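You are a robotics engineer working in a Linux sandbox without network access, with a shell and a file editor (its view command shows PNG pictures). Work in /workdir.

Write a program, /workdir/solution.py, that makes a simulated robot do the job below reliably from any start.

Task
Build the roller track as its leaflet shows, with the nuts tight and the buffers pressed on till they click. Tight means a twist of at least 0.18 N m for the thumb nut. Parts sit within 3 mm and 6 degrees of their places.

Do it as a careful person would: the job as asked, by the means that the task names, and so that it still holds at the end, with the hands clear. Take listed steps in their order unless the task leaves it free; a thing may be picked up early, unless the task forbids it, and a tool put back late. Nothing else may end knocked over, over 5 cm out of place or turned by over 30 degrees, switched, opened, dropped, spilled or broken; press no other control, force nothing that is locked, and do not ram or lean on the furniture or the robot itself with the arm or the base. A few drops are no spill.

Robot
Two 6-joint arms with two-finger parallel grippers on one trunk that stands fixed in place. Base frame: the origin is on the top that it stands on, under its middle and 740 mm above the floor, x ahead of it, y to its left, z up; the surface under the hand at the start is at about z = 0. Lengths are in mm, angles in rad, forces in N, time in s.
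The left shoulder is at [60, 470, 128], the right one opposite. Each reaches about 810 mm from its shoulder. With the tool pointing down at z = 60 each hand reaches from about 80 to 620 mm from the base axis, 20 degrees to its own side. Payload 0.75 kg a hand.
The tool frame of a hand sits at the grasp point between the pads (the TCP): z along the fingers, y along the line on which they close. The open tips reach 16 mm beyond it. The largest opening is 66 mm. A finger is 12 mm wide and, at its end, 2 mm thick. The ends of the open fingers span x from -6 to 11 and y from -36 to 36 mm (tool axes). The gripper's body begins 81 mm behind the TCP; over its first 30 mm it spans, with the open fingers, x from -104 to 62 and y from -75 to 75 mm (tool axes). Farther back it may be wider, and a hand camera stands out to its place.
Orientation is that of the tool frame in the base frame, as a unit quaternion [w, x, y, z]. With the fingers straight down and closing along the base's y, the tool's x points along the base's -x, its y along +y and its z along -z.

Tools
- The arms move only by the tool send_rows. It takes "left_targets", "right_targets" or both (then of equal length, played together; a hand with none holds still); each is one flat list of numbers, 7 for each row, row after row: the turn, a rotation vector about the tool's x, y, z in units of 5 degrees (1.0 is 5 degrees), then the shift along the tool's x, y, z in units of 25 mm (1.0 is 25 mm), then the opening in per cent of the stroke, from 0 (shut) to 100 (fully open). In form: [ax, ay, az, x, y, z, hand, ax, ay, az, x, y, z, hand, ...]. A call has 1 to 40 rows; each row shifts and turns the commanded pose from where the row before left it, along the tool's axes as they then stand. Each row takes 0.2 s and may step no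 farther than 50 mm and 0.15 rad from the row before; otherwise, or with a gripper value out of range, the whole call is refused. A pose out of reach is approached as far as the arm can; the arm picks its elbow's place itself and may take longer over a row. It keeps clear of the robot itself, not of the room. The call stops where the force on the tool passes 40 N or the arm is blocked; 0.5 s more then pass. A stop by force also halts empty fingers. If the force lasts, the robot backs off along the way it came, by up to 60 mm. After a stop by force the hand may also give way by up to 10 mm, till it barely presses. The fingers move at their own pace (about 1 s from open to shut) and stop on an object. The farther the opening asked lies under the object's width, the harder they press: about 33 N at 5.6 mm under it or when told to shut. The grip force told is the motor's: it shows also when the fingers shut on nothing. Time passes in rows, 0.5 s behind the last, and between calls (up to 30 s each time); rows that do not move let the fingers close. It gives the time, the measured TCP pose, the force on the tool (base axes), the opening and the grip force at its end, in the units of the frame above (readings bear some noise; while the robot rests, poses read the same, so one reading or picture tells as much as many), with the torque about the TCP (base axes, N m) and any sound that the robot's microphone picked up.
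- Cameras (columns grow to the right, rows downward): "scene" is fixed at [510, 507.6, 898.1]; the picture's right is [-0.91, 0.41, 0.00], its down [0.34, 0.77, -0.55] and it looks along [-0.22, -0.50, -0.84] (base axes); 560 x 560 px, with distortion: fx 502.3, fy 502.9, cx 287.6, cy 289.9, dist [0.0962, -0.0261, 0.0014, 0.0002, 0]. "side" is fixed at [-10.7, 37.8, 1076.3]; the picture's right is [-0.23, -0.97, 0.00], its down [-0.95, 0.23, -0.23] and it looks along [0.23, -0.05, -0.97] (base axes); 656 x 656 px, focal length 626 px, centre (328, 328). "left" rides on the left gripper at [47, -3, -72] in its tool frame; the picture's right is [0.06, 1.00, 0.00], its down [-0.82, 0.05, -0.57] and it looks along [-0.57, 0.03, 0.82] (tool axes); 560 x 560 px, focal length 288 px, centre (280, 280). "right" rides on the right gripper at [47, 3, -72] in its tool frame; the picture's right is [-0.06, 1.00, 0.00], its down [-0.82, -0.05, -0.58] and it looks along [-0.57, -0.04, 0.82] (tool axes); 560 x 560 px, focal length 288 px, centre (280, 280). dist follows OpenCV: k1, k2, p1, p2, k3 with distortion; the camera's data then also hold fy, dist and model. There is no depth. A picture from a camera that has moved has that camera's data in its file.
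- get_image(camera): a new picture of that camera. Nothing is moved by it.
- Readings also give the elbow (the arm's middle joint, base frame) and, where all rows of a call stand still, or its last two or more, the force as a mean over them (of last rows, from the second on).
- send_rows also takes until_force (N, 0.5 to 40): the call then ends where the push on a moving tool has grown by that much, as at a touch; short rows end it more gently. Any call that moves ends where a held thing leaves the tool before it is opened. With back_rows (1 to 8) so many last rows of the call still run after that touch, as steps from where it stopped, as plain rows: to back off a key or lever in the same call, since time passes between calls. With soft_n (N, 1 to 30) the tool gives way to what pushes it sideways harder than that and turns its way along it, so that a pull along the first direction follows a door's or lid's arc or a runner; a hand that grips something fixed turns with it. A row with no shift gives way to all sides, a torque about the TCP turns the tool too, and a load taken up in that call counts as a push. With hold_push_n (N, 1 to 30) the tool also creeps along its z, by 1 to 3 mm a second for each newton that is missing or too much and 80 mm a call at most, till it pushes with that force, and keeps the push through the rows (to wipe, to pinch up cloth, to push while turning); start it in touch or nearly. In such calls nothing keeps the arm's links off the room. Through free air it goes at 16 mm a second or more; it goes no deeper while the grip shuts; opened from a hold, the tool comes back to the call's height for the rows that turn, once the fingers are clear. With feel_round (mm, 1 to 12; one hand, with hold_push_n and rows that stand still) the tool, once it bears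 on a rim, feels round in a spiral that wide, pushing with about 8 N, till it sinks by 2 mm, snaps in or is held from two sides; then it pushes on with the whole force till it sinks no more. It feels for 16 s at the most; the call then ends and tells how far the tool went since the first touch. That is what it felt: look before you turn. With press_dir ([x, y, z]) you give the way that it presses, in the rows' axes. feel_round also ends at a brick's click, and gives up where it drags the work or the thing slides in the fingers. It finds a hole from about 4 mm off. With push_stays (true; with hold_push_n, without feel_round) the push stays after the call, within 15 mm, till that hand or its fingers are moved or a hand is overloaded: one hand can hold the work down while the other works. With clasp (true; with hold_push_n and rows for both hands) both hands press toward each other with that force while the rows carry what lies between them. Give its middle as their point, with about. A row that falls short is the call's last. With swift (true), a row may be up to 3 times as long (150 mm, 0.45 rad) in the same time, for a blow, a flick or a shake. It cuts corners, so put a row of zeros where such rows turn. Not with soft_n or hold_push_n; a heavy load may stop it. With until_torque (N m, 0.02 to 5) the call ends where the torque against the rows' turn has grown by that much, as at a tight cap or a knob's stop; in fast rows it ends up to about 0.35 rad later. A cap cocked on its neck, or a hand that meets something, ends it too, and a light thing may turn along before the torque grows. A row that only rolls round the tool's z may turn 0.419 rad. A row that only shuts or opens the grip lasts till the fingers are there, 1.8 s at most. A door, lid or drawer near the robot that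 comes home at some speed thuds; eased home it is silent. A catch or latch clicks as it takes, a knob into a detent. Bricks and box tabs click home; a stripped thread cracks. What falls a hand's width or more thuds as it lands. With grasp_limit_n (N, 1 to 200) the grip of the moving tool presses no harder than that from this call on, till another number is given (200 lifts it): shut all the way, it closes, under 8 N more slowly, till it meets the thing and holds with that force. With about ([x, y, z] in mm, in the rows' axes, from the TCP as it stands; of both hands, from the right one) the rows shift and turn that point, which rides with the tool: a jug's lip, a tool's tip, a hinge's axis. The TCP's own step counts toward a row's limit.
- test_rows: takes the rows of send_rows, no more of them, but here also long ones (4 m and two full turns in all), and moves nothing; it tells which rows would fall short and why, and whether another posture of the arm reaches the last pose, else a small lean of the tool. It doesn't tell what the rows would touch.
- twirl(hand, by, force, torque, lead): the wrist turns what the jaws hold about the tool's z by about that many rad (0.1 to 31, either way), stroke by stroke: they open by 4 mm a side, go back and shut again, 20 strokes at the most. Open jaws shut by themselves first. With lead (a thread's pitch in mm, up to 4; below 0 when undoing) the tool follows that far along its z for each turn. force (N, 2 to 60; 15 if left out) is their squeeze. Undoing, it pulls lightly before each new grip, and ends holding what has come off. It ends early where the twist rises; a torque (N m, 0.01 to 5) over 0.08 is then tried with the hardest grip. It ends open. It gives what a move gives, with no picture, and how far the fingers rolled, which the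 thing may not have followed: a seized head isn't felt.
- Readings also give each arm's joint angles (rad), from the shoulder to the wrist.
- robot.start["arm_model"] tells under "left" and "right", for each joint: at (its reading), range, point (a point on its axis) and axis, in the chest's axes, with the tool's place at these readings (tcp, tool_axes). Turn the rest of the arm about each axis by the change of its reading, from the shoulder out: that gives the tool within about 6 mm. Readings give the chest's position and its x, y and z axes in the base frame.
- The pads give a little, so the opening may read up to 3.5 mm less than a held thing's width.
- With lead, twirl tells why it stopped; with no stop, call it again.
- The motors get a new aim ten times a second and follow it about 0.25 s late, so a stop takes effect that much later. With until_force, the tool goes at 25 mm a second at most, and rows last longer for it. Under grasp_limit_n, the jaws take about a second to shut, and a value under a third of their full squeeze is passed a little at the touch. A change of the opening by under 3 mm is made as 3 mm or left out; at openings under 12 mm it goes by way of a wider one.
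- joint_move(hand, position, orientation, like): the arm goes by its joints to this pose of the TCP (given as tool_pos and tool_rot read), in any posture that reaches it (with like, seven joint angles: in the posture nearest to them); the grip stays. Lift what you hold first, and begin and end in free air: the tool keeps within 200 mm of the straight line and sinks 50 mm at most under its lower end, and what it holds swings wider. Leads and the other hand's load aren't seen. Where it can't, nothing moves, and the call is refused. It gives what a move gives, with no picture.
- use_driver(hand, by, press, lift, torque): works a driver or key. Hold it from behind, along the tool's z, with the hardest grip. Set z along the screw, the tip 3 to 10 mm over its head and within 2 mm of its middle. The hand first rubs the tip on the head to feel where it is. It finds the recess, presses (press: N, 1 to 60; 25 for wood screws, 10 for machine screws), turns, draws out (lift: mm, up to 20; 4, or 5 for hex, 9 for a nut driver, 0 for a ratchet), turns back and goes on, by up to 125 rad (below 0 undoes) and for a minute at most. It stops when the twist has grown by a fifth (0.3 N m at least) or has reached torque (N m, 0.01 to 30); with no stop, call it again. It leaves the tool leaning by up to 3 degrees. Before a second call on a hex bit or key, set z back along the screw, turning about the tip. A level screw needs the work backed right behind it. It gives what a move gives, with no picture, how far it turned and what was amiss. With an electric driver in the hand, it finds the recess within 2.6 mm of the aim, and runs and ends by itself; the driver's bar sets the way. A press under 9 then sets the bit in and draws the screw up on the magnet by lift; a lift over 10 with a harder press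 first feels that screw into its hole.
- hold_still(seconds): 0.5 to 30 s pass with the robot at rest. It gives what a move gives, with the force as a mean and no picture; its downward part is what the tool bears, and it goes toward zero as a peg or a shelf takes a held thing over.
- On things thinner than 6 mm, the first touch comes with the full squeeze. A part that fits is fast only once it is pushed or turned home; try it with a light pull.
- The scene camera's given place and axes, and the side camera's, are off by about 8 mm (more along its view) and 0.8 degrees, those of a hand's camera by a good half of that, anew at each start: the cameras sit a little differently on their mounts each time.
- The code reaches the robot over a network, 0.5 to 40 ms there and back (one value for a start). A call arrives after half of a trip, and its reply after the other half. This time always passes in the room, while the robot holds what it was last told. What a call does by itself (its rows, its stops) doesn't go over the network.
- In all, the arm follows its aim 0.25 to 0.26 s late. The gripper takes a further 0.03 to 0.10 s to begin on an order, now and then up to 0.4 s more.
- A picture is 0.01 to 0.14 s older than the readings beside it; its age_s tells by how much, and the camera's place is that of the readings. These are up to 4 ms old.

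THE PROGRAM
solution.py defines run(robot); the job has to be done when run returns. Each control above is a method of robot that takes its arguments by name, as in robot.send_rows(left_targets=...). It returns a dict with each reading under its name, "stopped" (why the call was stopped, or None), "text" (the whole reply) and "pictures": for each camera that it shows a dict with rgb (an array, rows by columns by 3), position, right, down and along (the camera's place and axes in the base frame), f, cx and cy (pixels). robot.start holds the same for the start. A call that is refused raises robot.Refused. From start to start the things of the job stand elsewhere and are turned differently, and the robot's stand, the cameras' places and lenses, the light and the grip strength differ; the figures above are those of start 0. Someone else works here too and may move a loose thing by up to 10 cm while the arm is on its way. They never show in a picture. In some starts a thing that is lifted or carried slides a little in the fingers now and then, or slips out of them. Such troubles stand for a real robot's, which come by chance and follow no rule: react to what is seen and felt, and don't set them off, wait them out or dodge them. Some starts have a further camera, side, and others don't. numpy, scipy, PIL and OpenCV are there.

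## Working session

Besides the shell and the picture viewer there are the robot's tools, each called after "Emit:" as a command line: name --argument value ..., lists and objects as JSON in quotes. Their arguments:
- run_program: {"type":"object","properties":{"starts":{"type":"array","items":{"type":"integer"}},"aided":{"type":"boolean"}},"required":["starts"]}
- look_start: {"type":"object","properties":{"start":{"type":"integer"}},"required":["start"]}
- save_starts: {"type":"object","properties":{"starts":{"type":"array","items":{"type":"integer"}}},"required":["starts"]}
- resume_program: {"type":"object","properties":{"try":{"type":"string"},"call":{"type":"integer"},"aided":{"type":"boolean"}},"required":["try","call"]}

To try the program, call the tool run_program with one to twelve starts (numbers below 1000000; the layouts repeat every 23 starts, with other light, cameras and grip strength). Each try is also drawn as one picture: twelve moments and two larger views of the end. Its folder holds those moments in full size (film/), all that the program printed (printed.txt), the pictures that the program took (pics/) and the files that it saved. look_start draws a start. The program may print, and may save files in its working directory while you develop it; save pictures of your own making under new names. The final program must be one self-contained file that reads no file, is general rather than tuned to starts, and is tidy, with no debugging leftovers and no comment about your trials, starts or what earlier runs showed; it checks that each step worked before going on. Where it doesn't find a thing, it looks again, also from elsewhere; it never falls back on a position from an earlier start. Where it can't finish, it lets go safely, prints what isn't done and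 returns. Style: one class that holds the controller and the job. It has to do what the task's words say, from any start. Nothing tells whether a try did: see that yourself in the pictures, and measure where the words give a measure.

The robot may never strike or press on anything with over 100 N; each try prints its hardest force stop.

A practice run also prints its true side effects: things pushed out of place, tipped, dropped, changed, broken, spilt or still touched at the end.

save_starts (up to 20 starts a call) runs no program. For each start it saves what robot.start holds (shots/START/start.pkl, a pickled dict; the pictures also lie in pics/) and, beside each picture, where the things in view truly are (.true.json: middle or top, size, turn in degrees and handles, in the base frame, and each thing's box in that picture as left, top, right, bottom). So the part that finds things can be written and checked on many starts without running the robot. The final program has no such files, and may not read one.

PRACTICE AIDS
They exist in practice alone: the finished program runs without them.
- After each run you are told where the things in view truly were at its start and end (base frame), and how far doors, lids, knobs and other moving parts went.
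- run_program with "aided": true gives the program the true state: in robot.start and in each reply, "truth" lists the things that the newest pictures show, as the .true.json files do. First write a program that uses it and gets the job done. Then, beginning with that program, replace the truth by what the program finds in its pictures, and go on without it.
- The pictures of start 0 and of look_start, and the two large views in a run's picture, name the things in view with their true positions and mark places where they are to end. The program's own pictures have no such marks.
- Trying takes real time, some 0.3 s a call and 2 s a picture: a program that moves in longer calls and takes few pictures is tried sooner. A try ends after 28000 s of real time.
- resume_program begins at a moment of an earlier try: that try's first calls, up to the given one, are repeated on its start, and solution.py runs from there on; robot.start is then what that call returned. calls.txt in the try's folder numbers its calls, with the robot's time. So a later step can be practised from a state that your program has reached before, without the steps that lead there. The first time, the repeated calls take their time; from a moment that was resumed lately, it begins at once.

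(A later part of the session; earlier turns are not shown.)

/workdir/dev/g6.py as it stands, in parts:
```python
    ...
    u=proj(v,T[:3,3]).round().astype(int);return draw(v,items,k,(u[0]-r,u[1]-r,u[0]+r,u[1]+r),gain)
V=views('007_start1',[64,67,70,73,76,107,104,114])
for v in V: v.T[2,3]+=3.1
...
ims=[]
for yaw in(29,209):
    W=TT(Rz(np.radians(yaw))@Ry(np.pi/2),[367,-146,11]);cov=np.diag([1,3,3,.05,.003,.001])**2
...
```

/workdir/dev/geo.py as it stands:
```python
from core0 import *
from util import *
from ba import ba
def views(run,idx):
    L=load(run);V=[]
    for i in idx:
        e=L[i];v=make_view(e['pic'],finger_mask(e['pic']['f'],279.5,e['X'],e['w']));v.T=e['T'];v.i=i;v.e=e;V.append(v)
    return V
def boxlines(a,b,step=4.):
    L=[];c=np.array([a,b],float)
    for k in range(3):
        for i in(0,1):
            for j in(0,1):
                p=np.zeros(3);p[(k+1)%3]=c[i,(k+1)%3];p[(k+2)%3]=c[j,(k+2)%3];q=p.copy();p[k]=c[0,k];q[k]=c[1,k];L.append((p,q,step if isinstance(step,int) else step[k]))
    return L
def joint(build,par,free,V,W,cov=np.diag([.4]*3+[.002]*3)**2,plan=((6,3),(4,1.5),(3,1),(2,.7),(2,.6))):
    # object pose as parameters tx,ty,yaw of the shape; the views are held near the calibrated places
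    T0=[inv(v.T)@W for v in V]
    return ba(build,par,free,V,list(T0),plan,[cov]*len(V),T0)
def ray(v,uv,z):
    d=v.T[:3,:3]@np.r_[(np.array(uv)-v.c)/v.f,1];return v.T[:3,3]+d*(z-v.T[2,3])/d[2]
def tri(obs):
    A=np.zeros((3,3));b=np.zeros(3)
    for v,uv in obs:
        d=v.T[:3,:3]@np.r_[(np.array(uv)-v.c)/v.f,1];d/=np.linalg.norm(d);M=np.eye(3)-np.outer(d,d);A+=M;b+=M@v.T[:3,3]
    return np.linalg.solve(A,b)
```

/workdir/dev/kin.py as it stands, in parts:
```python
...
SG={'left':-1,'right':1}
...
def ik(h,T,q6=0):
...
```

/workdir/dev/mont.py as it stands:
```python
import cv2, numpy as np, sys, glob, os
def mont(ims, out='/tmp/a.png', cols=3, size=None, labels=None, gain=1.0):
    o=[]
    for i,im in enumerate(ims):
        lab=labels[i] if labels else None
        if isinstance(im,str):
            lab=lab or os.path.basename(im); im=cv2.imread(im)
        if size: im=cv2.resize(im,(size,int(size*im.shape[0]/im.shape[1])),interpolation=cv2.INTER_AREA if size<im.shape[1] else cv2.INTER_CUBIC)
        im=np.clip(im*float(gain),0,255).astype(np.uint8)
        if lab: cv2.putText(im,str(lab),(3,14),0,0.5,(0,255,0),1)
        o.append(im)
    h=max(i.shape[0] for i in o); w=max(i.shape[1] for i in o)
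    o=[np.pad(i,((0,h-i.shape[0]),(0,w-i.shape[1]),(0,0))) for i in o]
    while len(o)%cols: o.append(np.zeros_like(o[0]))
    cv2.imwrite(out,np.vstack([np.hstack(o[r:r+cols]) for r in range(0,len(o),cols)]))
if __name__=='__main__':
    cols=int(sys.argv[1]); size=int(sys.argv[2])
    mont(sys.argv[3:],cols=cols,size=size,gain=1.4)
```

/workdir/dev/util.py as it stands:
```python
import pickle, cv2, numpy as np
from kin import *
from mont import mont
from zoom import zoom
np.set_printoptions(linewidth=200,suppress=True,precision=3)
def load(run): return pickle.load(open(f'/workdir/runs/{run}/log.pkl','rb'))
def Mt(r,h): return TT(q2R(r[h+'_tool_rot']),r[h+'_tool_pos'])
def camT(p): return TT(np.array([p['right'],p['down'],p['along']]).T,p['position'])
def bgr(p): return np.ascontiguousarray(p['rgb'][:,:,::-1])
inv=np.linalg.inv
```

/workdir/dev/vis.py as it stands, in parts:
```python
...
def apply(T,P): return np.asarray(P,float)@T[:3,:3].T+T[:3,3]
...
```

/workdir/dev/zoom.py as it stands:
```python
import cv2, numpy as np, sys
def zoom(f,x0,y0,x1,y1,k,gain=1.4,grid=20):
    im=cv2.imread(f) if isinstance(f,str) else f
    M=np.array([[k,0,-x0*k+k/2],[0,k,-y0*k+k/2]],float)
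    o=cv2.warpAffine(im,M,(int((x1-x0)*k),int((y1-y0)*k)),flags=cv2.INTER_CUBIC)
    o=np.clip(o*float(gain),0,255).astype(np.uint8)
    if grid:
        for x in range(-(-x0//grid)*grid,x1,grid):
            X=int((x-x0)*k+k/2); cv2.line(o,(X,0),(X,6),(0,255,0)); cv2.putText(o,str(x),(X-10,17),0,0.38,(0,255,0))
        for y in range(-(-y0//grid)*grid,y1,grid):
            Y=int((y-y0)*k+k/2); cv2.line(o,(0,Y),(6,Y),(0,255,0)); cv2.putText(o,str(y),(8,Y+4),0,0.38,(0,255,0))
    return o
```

View /tmp/a.png

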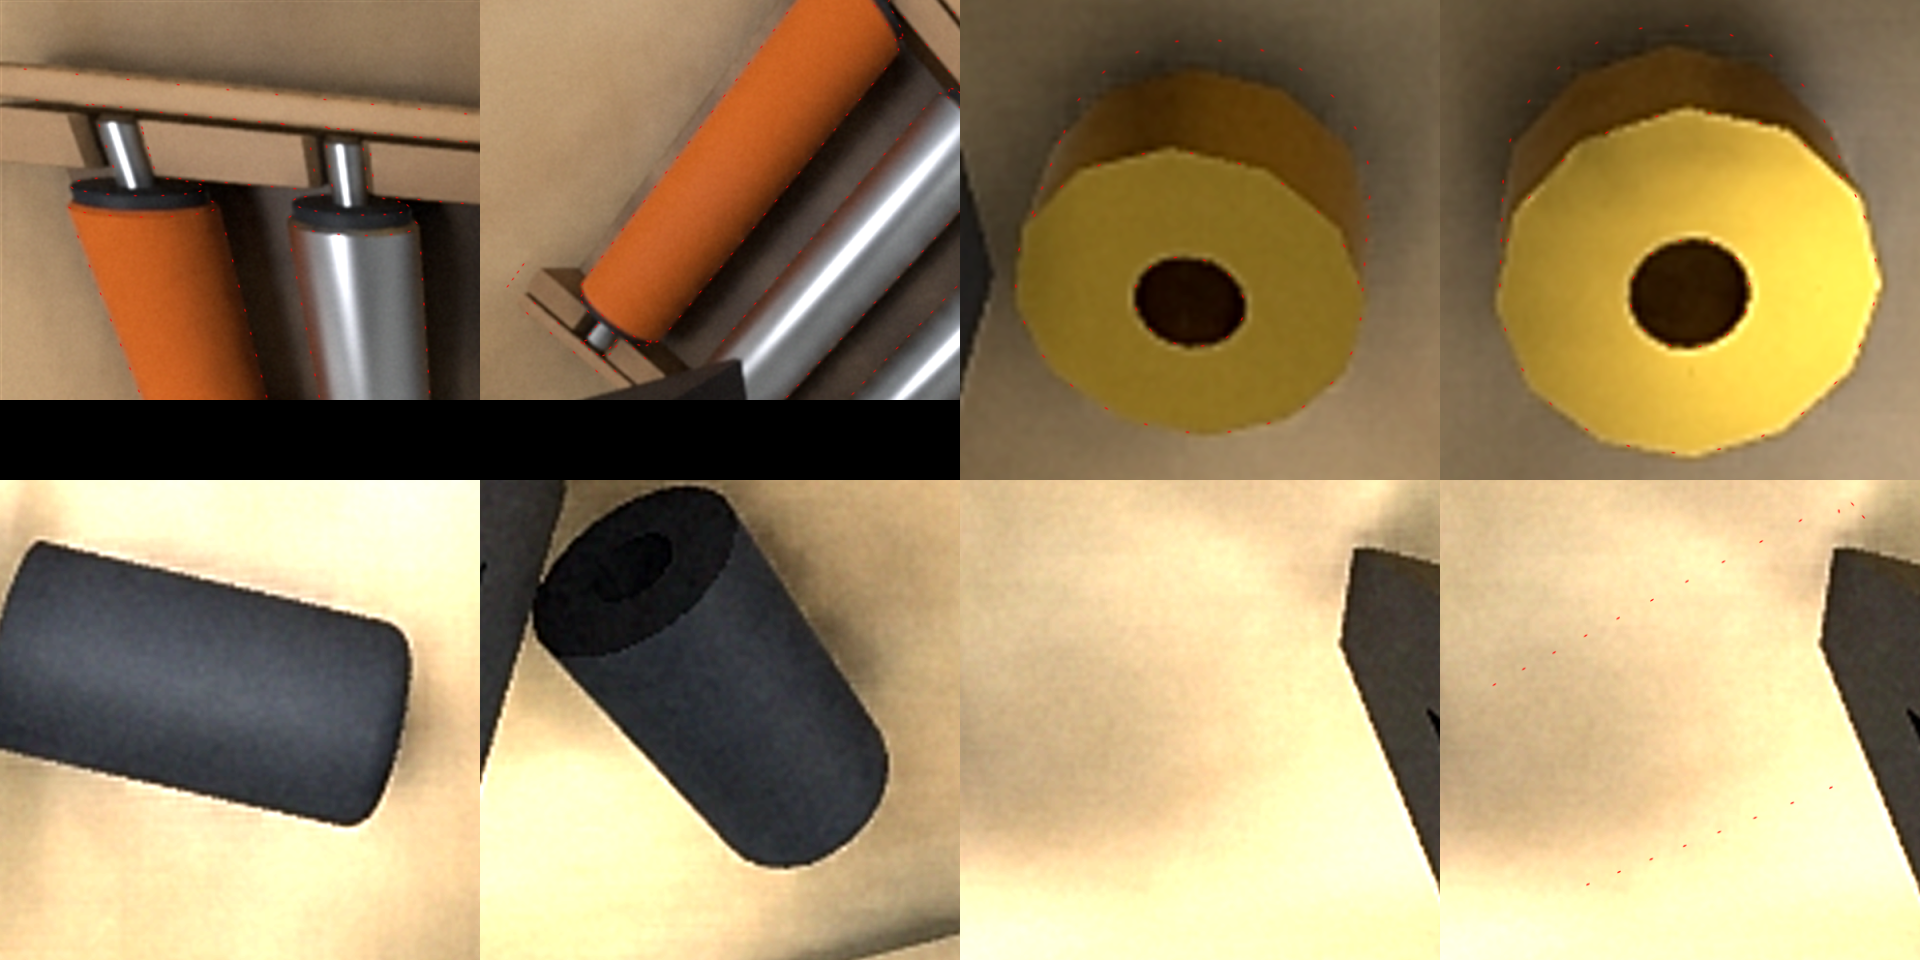

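View /tmp/b.png

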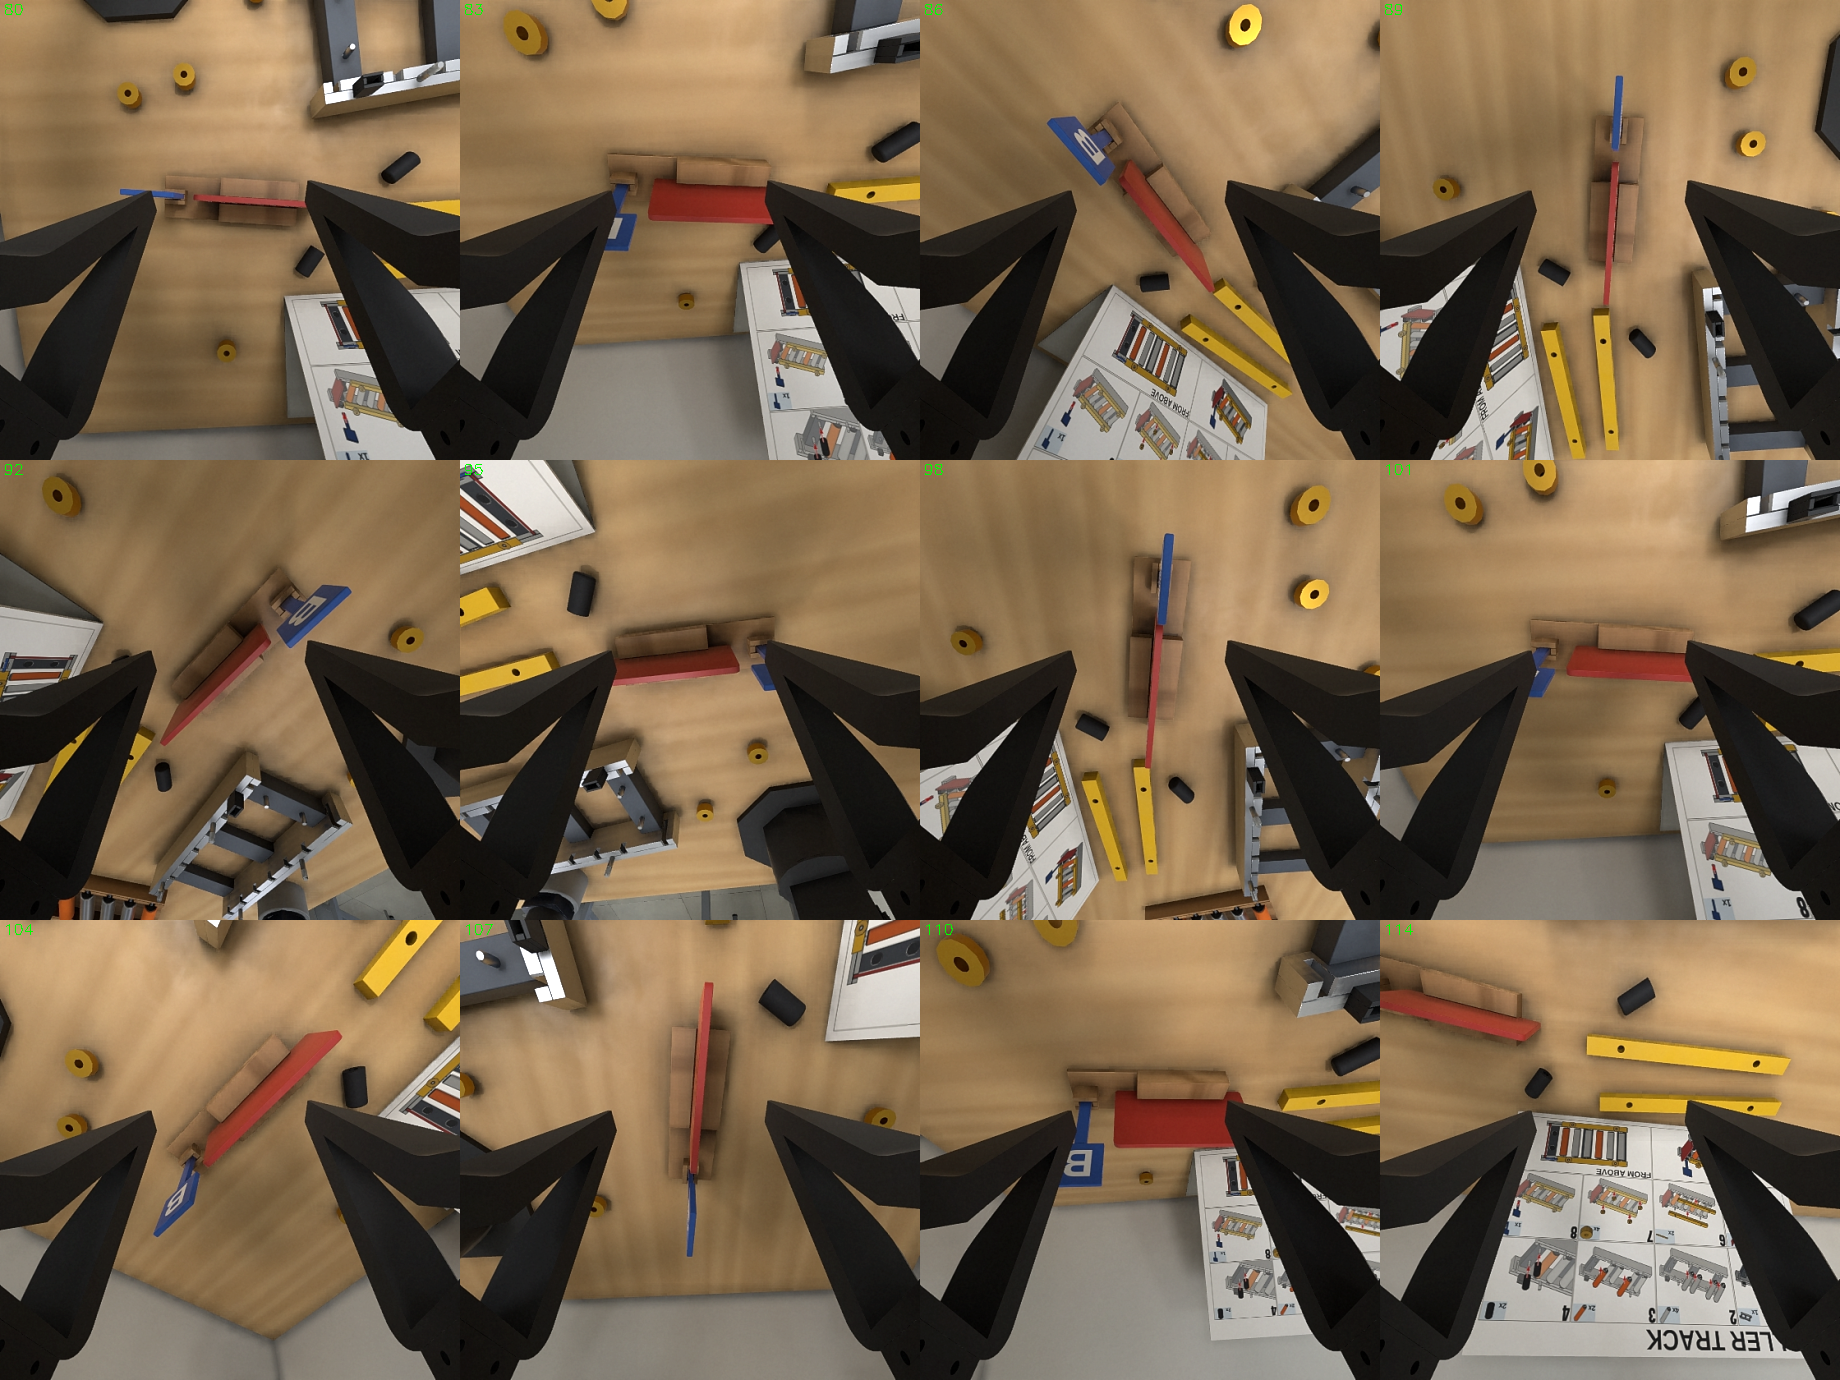

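```bash
cd /workdir/dev; sed -i 's/for yaw in(29,209)/for yaw in(119,-61)/; s/\[64,67,70,73,76,107,104,114\]/[64,67,70,73,76,114]/' g6.py; python g6.py && python -c "
import cv2,numpy as np
a=cv2.imread('/tmp/a.png');b=cv2.imread('/tmp/b.png');cv2.imwrite('/tmp/a.png',np.vstack([a[:480],b[:,:1920]]))"
```

```text
64 0.93 43 [-0.1 -0.2  0.7 -6.1 -0.   0. ]
67 0.92 40 [-0.1  0.1  0.8 -6.9 -0.   0. ]
70 0.83 55 [-0.2 -0.2  0.8 -7.   0.  -0. ]
73 0.81 52 [-1.1 -0.1  0.5 -7.   0.  -0. ]
76 0.81 44 [ 0.1  0.   1.5 -7.1  0.   0. ]
114 0.91 51 [-0.3 -0.   0.7 -5.7  0.  -0. ]
6 3 rms 1.406 hit 0.871 min 0.79
4 1.5 rms 0.733 hit 0.886 min 0.79
3 1 rms 0.516 hit 0.895 min 0.78
2 0.7 rms 0.371 hit 0.904 min 0.82
2 0.6 rms 0.313 hit 0.906 min 0.83
{'a': -20.21, 'b': 20.22, 'r': 10.9, 'r2': 10.45, 'c': 0.7}
64 0.96 41 [-0.1  0.3  0.2 -6.3  0.  -0. ]
67 0.95 40 [-0.2 -0.1  0.1 -6.8 -0.  -0. ]
70 0.86 44 [ 0.5  0.2 -0.1 -7.  -0.   0. ]
73 0.93 41 [-0.6  0.3  0.3 -7.   0.  -0. ]
76 0.83 55 [ 0.1  0.2 -0.  -7.  -0.  -0. ]
114 0.93 41 [-0.1  0.1  0.1 -6.3 -0.  -0. ]
6 3 rms 1.408 hit 0.892 min 0.72
4 1.5 rms 0.699 hit 0.902 min 0.76
3 1 rms 0.428 hit 0.922 min 0.8
2 0.7 rms 0.273 hit 0.93 min 0.82
2 0.6 rms 0.226 hit 0.937 min 0.85
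{'a': -20.13, 'b': 20.41, 'r': 10.92, 'r2': 9.08, 'c': 0.7}
```

View /tmp/a.png

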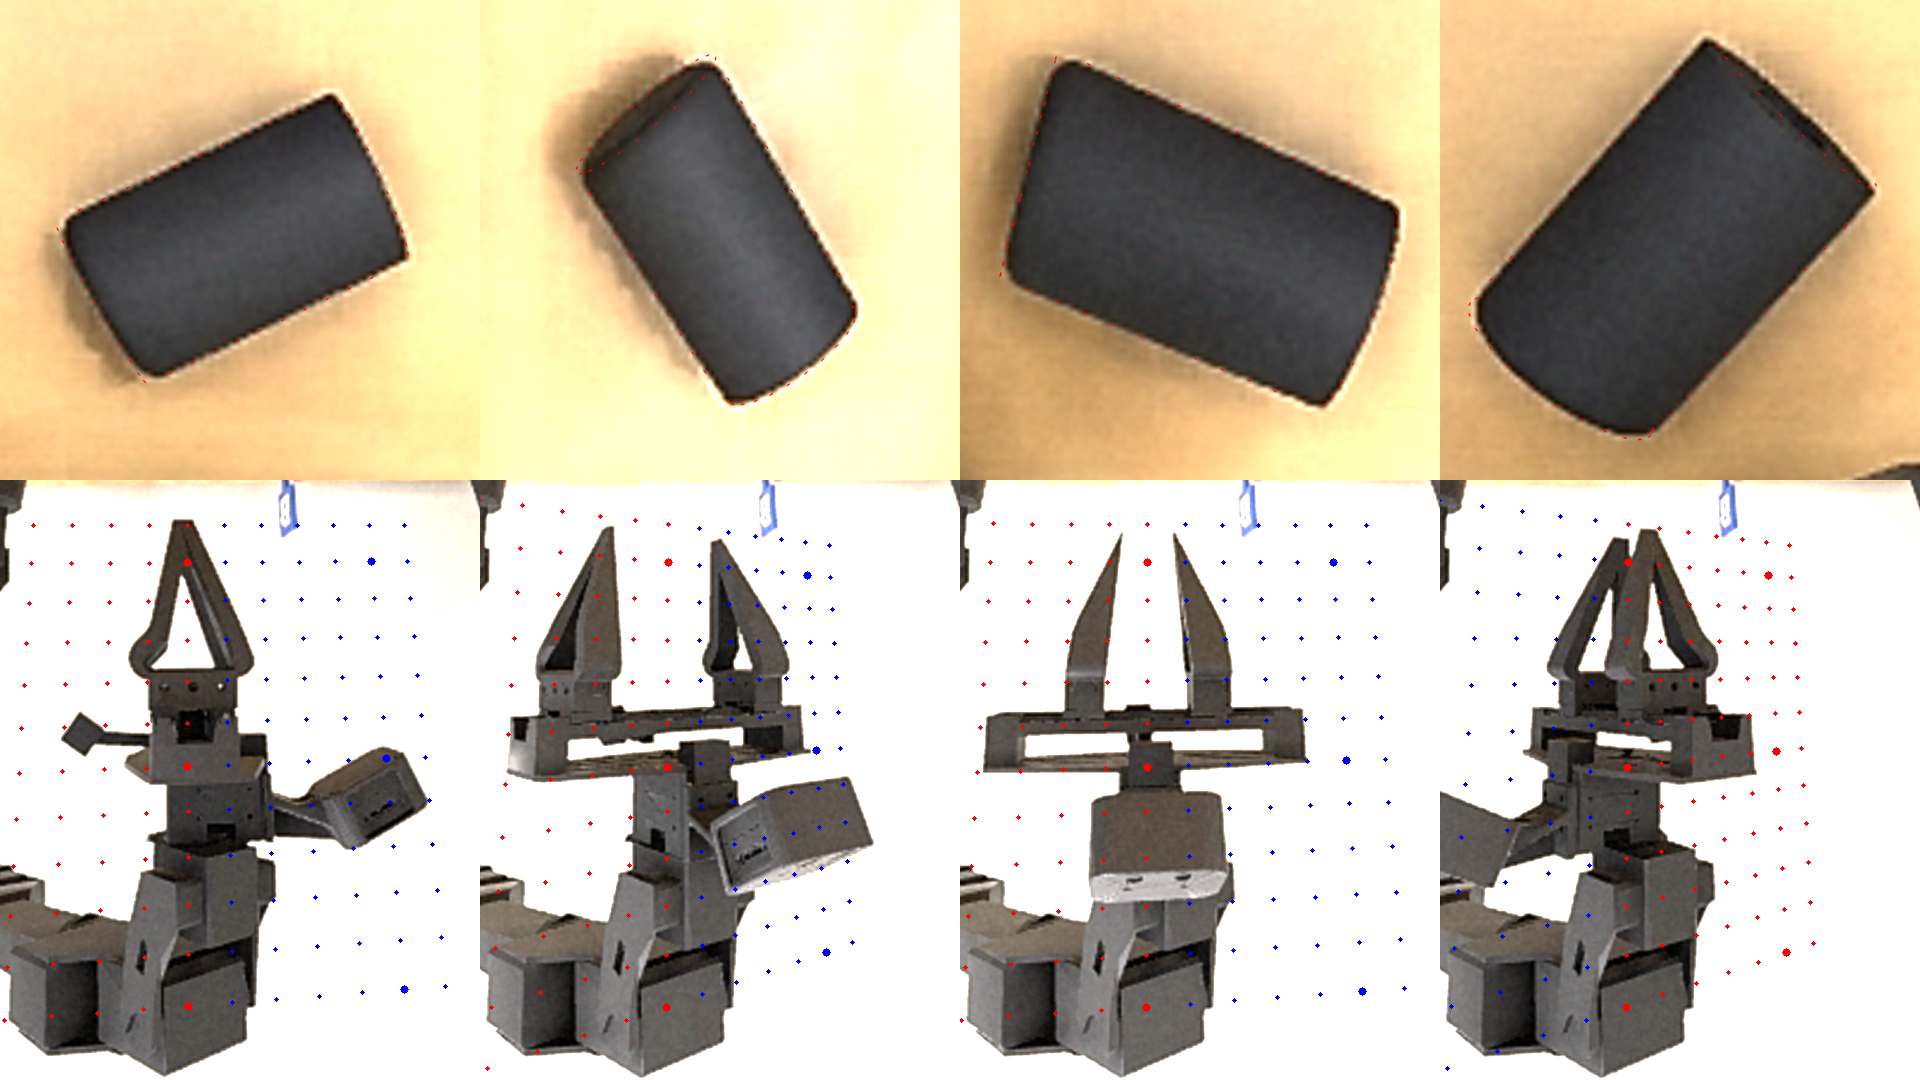

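```bash
cd /workdir/dev
cat > g7.py <<'E'
from geo import *
V=views('007_start1',[114,117,92,95])
mont([zoom(bgr(v.e['pic']),0,0,560,560,1.6,1.3,40) for v in V[:2]],cols=2)
E
python g7.py
```

```text
(no output)
```

View /tmp/a.png

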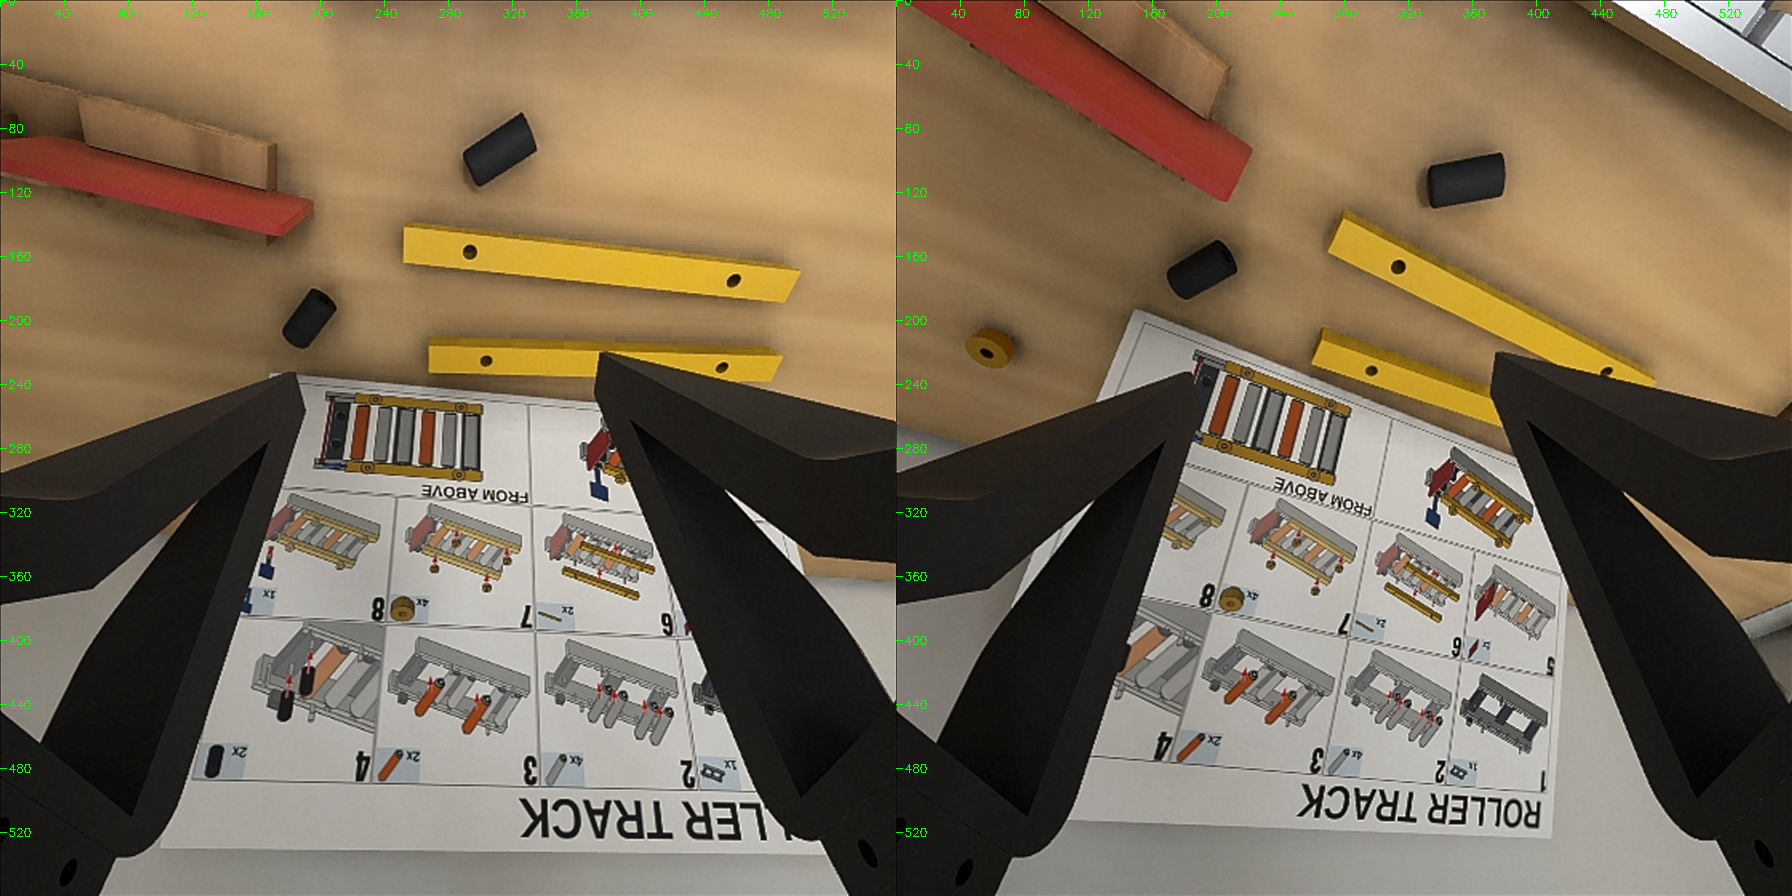

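```bash
cd /workdir/dev; cat > g8.py <<'E'
from geo import *
V=views('007_start1',[114,117,92,95,64,67,70,73,89,110])
for v in V: v.T[2,3]+=3.1
print('foot R',tri([(V[0],(169,234)),(V[1],(149,193))]))
print('8',tri([(V[0],(237,380)),(V[1],(194,372))]),'4',tri([(V[0],(227,479)),(V[1],(167,466))]),'2',tri([(V[0],(430,483)),(V[1],(340,480))]),'7',tri([(V[0],(329,385)),(V[1],(277,387))]))
A=tri([(V[0],(169,234)),(V[1],(149,193))]);B=tri([(V[0],(227,479)),(V[1],(167,466))]);C=tri([(V[0],(430,483)),(V[1],(340,480))]);n=np.cross(B-A,C-A);n/=np.linalg.norm(n);print(n)
def onp(v,uv):
    d=v.T[:3,:3]@np.r_[(np.array(uv)-v.c)/v.f,1];return v.T[:3,3]+d*((A-v.T[:3,3])@n)/(d@n)
print(onp(V[0],(101,530)),onp(V[1],(410,523)),onp(V[5],(381,326)))
import pickle
ims=[]
for i in(0,1,2,3,4,5,8,11,12,16,19,22):
    s=pickle.load(open(f'/workdir/shots/{i}/start.pkl','rb'));p=s['pictures']['side'];im=bgr(p).copy();T=inv(camT(p))
    for x in range(0,801,100):
        for y in range(-600,601,100):
            Q=apply(T,[x,y,0]);u=Q[:2]/Q[2]*p['f']+[p['cx'],p['cy']];cv2.circle(im,tuple(u.round().astype(int)),2,(0,0,255) if x==500 or y==0 else(255,0,0),-1)
    ims.append(im[60:520])
mont(ims,cols=3,gain=1.3,labels=[str(i) for i in(0,1,2,3,4,5,8,11,12,16,19,22)])
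E
python g8.py
```

```text
foot R [ 539.597 -300.292   -0.068]
8 [ 624.441 -195.215  153.962] 4 [ 667.588 -195.345  231.307] 2 [670.374   9.775 229.207] 7 [639.565 -89.088 143.877]
[-0.878  0.017  0.478]
[ 684.299 -297.745  265.602] [691.896 130.128 264.499] [545.164 139.526  -5.319]
```

View /tmp/a.png

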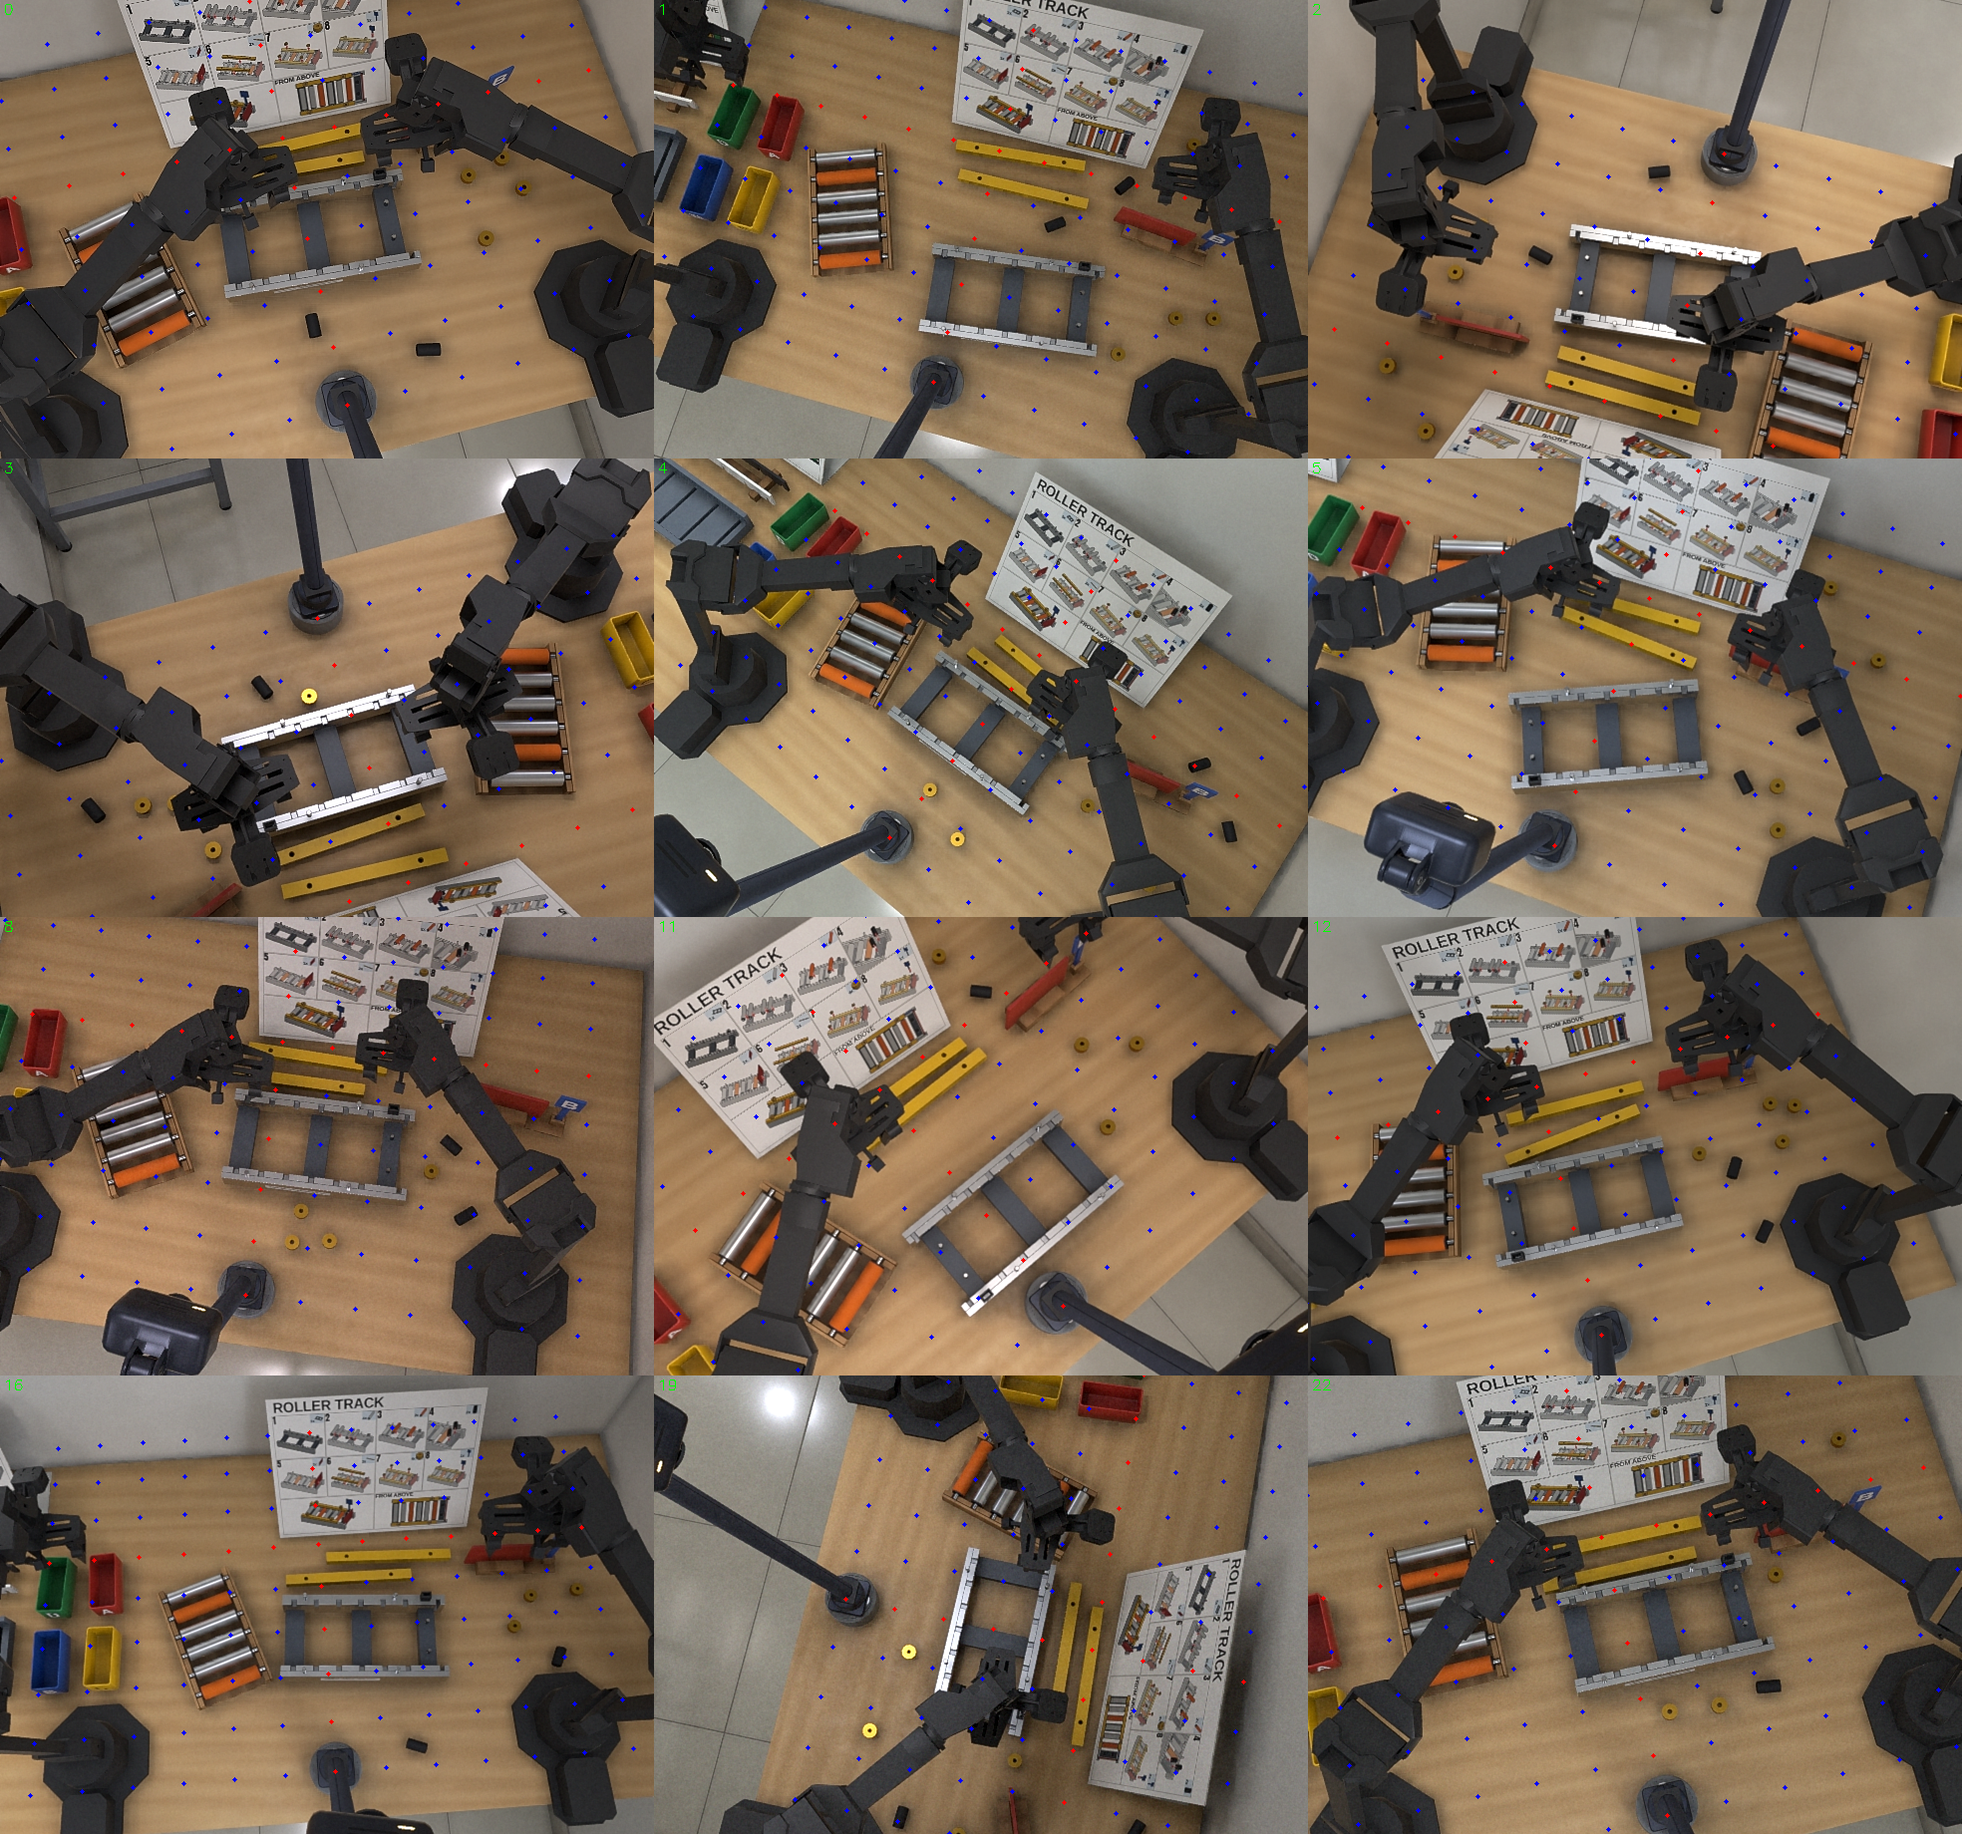

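```bash
cd /workdir/dev
python - <<'E'
from util import *
import pickle
s=pickle.load(open('/workdir/shots/1/start.pkl','rb'));print([k for k in s]);print([(j['at'],j['range']) for j in s['arm_model']['right']['joints']] if 'joints' in s['arm_model']['right'] else s['arm_model']['right'])
print([(j['range']) for j in s['arm_model']['left']['joints']])
import collections
for i in range(0,23):
    s=pickle.load(open(f'/workdir/shots/{i}/start.pkl','rb'))
    o=[]
    for h in SG:
        im=s['pictures'][h]['rgb'][:220].reshape(-1,3).astype(float)+2;u=np.log(im[:,0]/im[:,1]);v=np.log(im[:,2]/im[:,1]);k=(u>.05)&(u<.45)&(v<-.15)&(v>-.8)
        o+=[np.round([k.mean(),np.median(u[k]),np.median(v[k]),np.median(im[k,1])],2),np.round(s[h+'_tool_pos'])]
    print(i,*o)
E
sed -n '1,8p;120,128p' ../runs/007_start1/calls.txt | cut -c1-200
```

```text
['stopped', 'text', 'time', 'left_tool_pos', 'left_tool_rot', 'left_contact_force', 'left_wrist_torque', 'left_grip_width', 'left_grip_force', 'left_joint angles', 'left_elbow', 'right_tool_pos', 'right_tool_rot', 'right_contact_force', 'right_wrist_torque', 'right_grip_width', 'right_grip_force', 'right_joint angles', 'right_elbow', 'chest position', 'chest axes', 'pictures', 'arm_model']
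{'at': [0.41783, -0.04485, 0.0, 1.48056, 0.0014, 1.71636, 0.41696], 'range': [[-3.05433, 3.05433], [-1.81514, 1.22173], [0.0, 0.0], [0.03491, 3.10669], [-3.05433, 3.05433], [-1.8326, 2.19911], [-3.05433, 3.05433]], 'point': [[60.0, -470.0, -48.0], [60.0, -470.0, 0.0], [60.0, -470.0, 0.0], [102.1, -451.3, 302.4], [283.2, -370.9, 329.3], [373.8, -330.7, 342.8], [372.7, -331.0, 238.1]], 'axis': [[0.0, 0.0, 1.0], [-0.4058, 0.914, 0.0], [0.0, 0.0, 0.0], [-0.4058, 0.914, 0.0], [0.9056, 0.4021, 0.1347], [-0.406, 0.9139, 0.0015], [-0.01, -0.0029, -0.9999]], 'slides': [False, False, False, False, False, False, False], 'tcp': [371.8, -331.3, 143.1], 'tool_axes': [[-1.0, -0.0004, 0.0092], [-0.0004, 1.0, -0.0029], [-0.0092, -0.0029, -1.0]]}
1 2.2 s send_rows
2 2.9 s send_rows
3 2.9 s get_image
4 4.6 s send_rows
5 4.6 s get_image
6 5.9 s send_rows
7 7.6 s send_rows
8 8.3 s send_rows
120 165.8 s send_rows
121 166.5 s send_rows
122 167.2 s send_rows
123 167.9 s send_rows
124 168.7 s send_rows
125 169.4 s send_rows
126 170.1 s send_rows
127 170.8 s send_rows
128 171.5 s send_rowsTraceback (most recent call last):
  File "<stdin>", line 4, in <module>
KeyError: 'joints'
```

```bash
cd /workdir/dev; python - <<'E'
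from util import *
import pickle
for i in range(0,23):
    s=pickle.load(open(f'/workdir/shots/{i}/start.pkl','rb'))
    o=[]
    for h in SG:
        im=s['pictures'][h]['rgb'][:220].reshape(-1,3).astype(float)+2;u=np.log(im[:,0]/im[:,1]);v=np.log(im[:,2]/im[:,1]);k=(u>.05)&(u<.45)&(v<-.15)&(v>-.8)
        o+=[np.round([k.mean(),np.median(u[k]),np.median(v[k]),np.median(im[k,1])],2),np.round(s[h+'_tool_pos'])]
    print(i,*o)
print(s['arm_model']['left']['range'])
L=load('007_start1')
for i,e in enumerate(L):
    if e['kind']=='move' and 'reach' in e['rep']['text']: print(i,[l for l in e['rep']['text'].split('\n') if 'reach' in l],ik(e['h'],e['cmd']))
E
```

```text
0 [ 0.58  0.2  -0.31 67.  ] [280.  78. 277.] [ 0.77  0.17 -0.3  92.  ] [ 309. -173.  254.]
1 [ 0.63  0.24 -0.35 86.  ] [396. 470. 267.] [ 0.88  0.22 -0.36 86.  ] [ 372. -331.  271.]
2 [ 0.61  0.24 -0.36 78.  ] [352.  40. 226.] [ 0.85  0.24 -0.38 94.  ] [ 333. -344.  293.]
3 [ 0.59  0.19 -0.28 67.  ] [342.  94. 250.] [ 0.73  0.24 -0.33 92.  ] [ 364. -206.  228.]
4 [ 0.57  0.23 -0.36 70.  ] [329. 132. 227.] [ 0.76  0.27 -0.41 94.  ] [ 321. -149.  228.]
5 [ 0.69  0.3  -0.36 87.  ] [345.  80. 227.] [  0.84   0.23  -0.32 103.  ] [ 326. -262.  250.]
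6 [ 0.62  0.2  -0.36 76.  ] [290.  20. 257.] [ 0.83  0.23 -0.38 87.  ] [ 360. -338.  261.]
7 [ 0.61  0.19 -0.29 73.  ] [346.  78. 227.] [ 0.78  0.2  -0.31 86.  ] [ 431. -329.  228.]
8 [ 0.55  0.24 -0.34 70.  ] [287.  47. 267.] [ 0.72  0.22 -0.33 73.  ] [ 355. -221.  228.]
9 [ 0.72  0.12 -0.3  81.  ] [341.  98. 268.] [ 0.76  0.24 -0.39 74.  ] [ 302. -186.  298.]
10 [ 0.59  0.23 -0.38 84.  ] [341.  96. 226.] [  0.88   0.27  -0.39 116.  ] [ 365. -204.  228.]
11 [ 0.8   0.23 -0.35 99.  ] [339. 101. 228.] [ 0.9   0.19 -0.33 99.  ] [ 389. -317.  261.]
12 [ 0.6   0.23 -0.37 62.  ] [350.  56. 227.] [ 0.77  0.21 -0.33 85.  ] [ 314. -277.  310.]
13 [ 0.67  0.19 -0.29 87.  ] [291.  -0. 226.] [ 0.75  0.25 -0.34 84.  ] [ 302. -291.  325.]
14 [ 0.61  0.2  -0.32 76.  ] [348.  64. 248.] [ 0.81  0.19 -0.33 81.  ] [ 334. -252.  228.]
15 [ 0.67  0.2  -0.35 71.  ] [290.  -0. 226.] [  0.88   0.22  -0.36 101.  ] [ 362. -425.  276.]
16 [ 0.69  0.2  -0.33 79.  ] [396. 470. 205.] [ 0.81  0.24 -0.35 94.  ] [ 296. -297.  344.]
17 [ 0.66  0.19 -0.34 80.  ] [396. 471. 280.] [ 0.83  0.23 -0.35 83.  ] [ 309. -408.  284.]
18 [ 0.69  0.22 -0.4  68.  ] [344.  83. 228.] [ 0.89  0.26 -0.41 85.  ] [ 346. -236.  229.]
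19 [ 0.59  0.2  -0.3  66.  ] [332. 123. 227.] [ 0.75  0.18 -0.27 82.  ] [ 314. -163.  227.]
20 [ 0.68  0.25 -0.34 80.  ] [336. 113. 226.] [ 0.76  0.31 -0.41 84.  ] [ 383. -299.  228.]
21 [ 0.62  0.2  -0.37 77.  ] [331. 126. 228.] [ 0.74  0.18 -0.33 90.  ] [ 367. -200.  227.]
22 [ 0.7   0.21 -0.33 85.  ] [333. 123. 272.] [ 0.72  0.2  -0.33 84.  ] [ 362. -210.  227.]
[[-3.05433, 3.05433], [-1.81514, 1.22173], [0.0, 0.0], [0.03491, 3.10669], [-3.05433, 3.05433], [-1.8326, 2.19911], [-3.05433, 3.05433]]
18 ['left hand out of reach, approached as far as the arm can: row 15 (row 15: joint 5 at its end (1 is at the shoulder); short by 5.0 mm and 0.07 rad)'] [ 1.273  0.604  0.706 -0.001  2.261 -0.103]
39 ['right hand out of reach, approached as far as the arm can: row 7 (row 7: joint 5 at its end (1 is at the shoulder); short by 4.0 mm and 0.017 rad)'] [ 1.131  0.809  0.614  0.063  2.275 -0.787]
```

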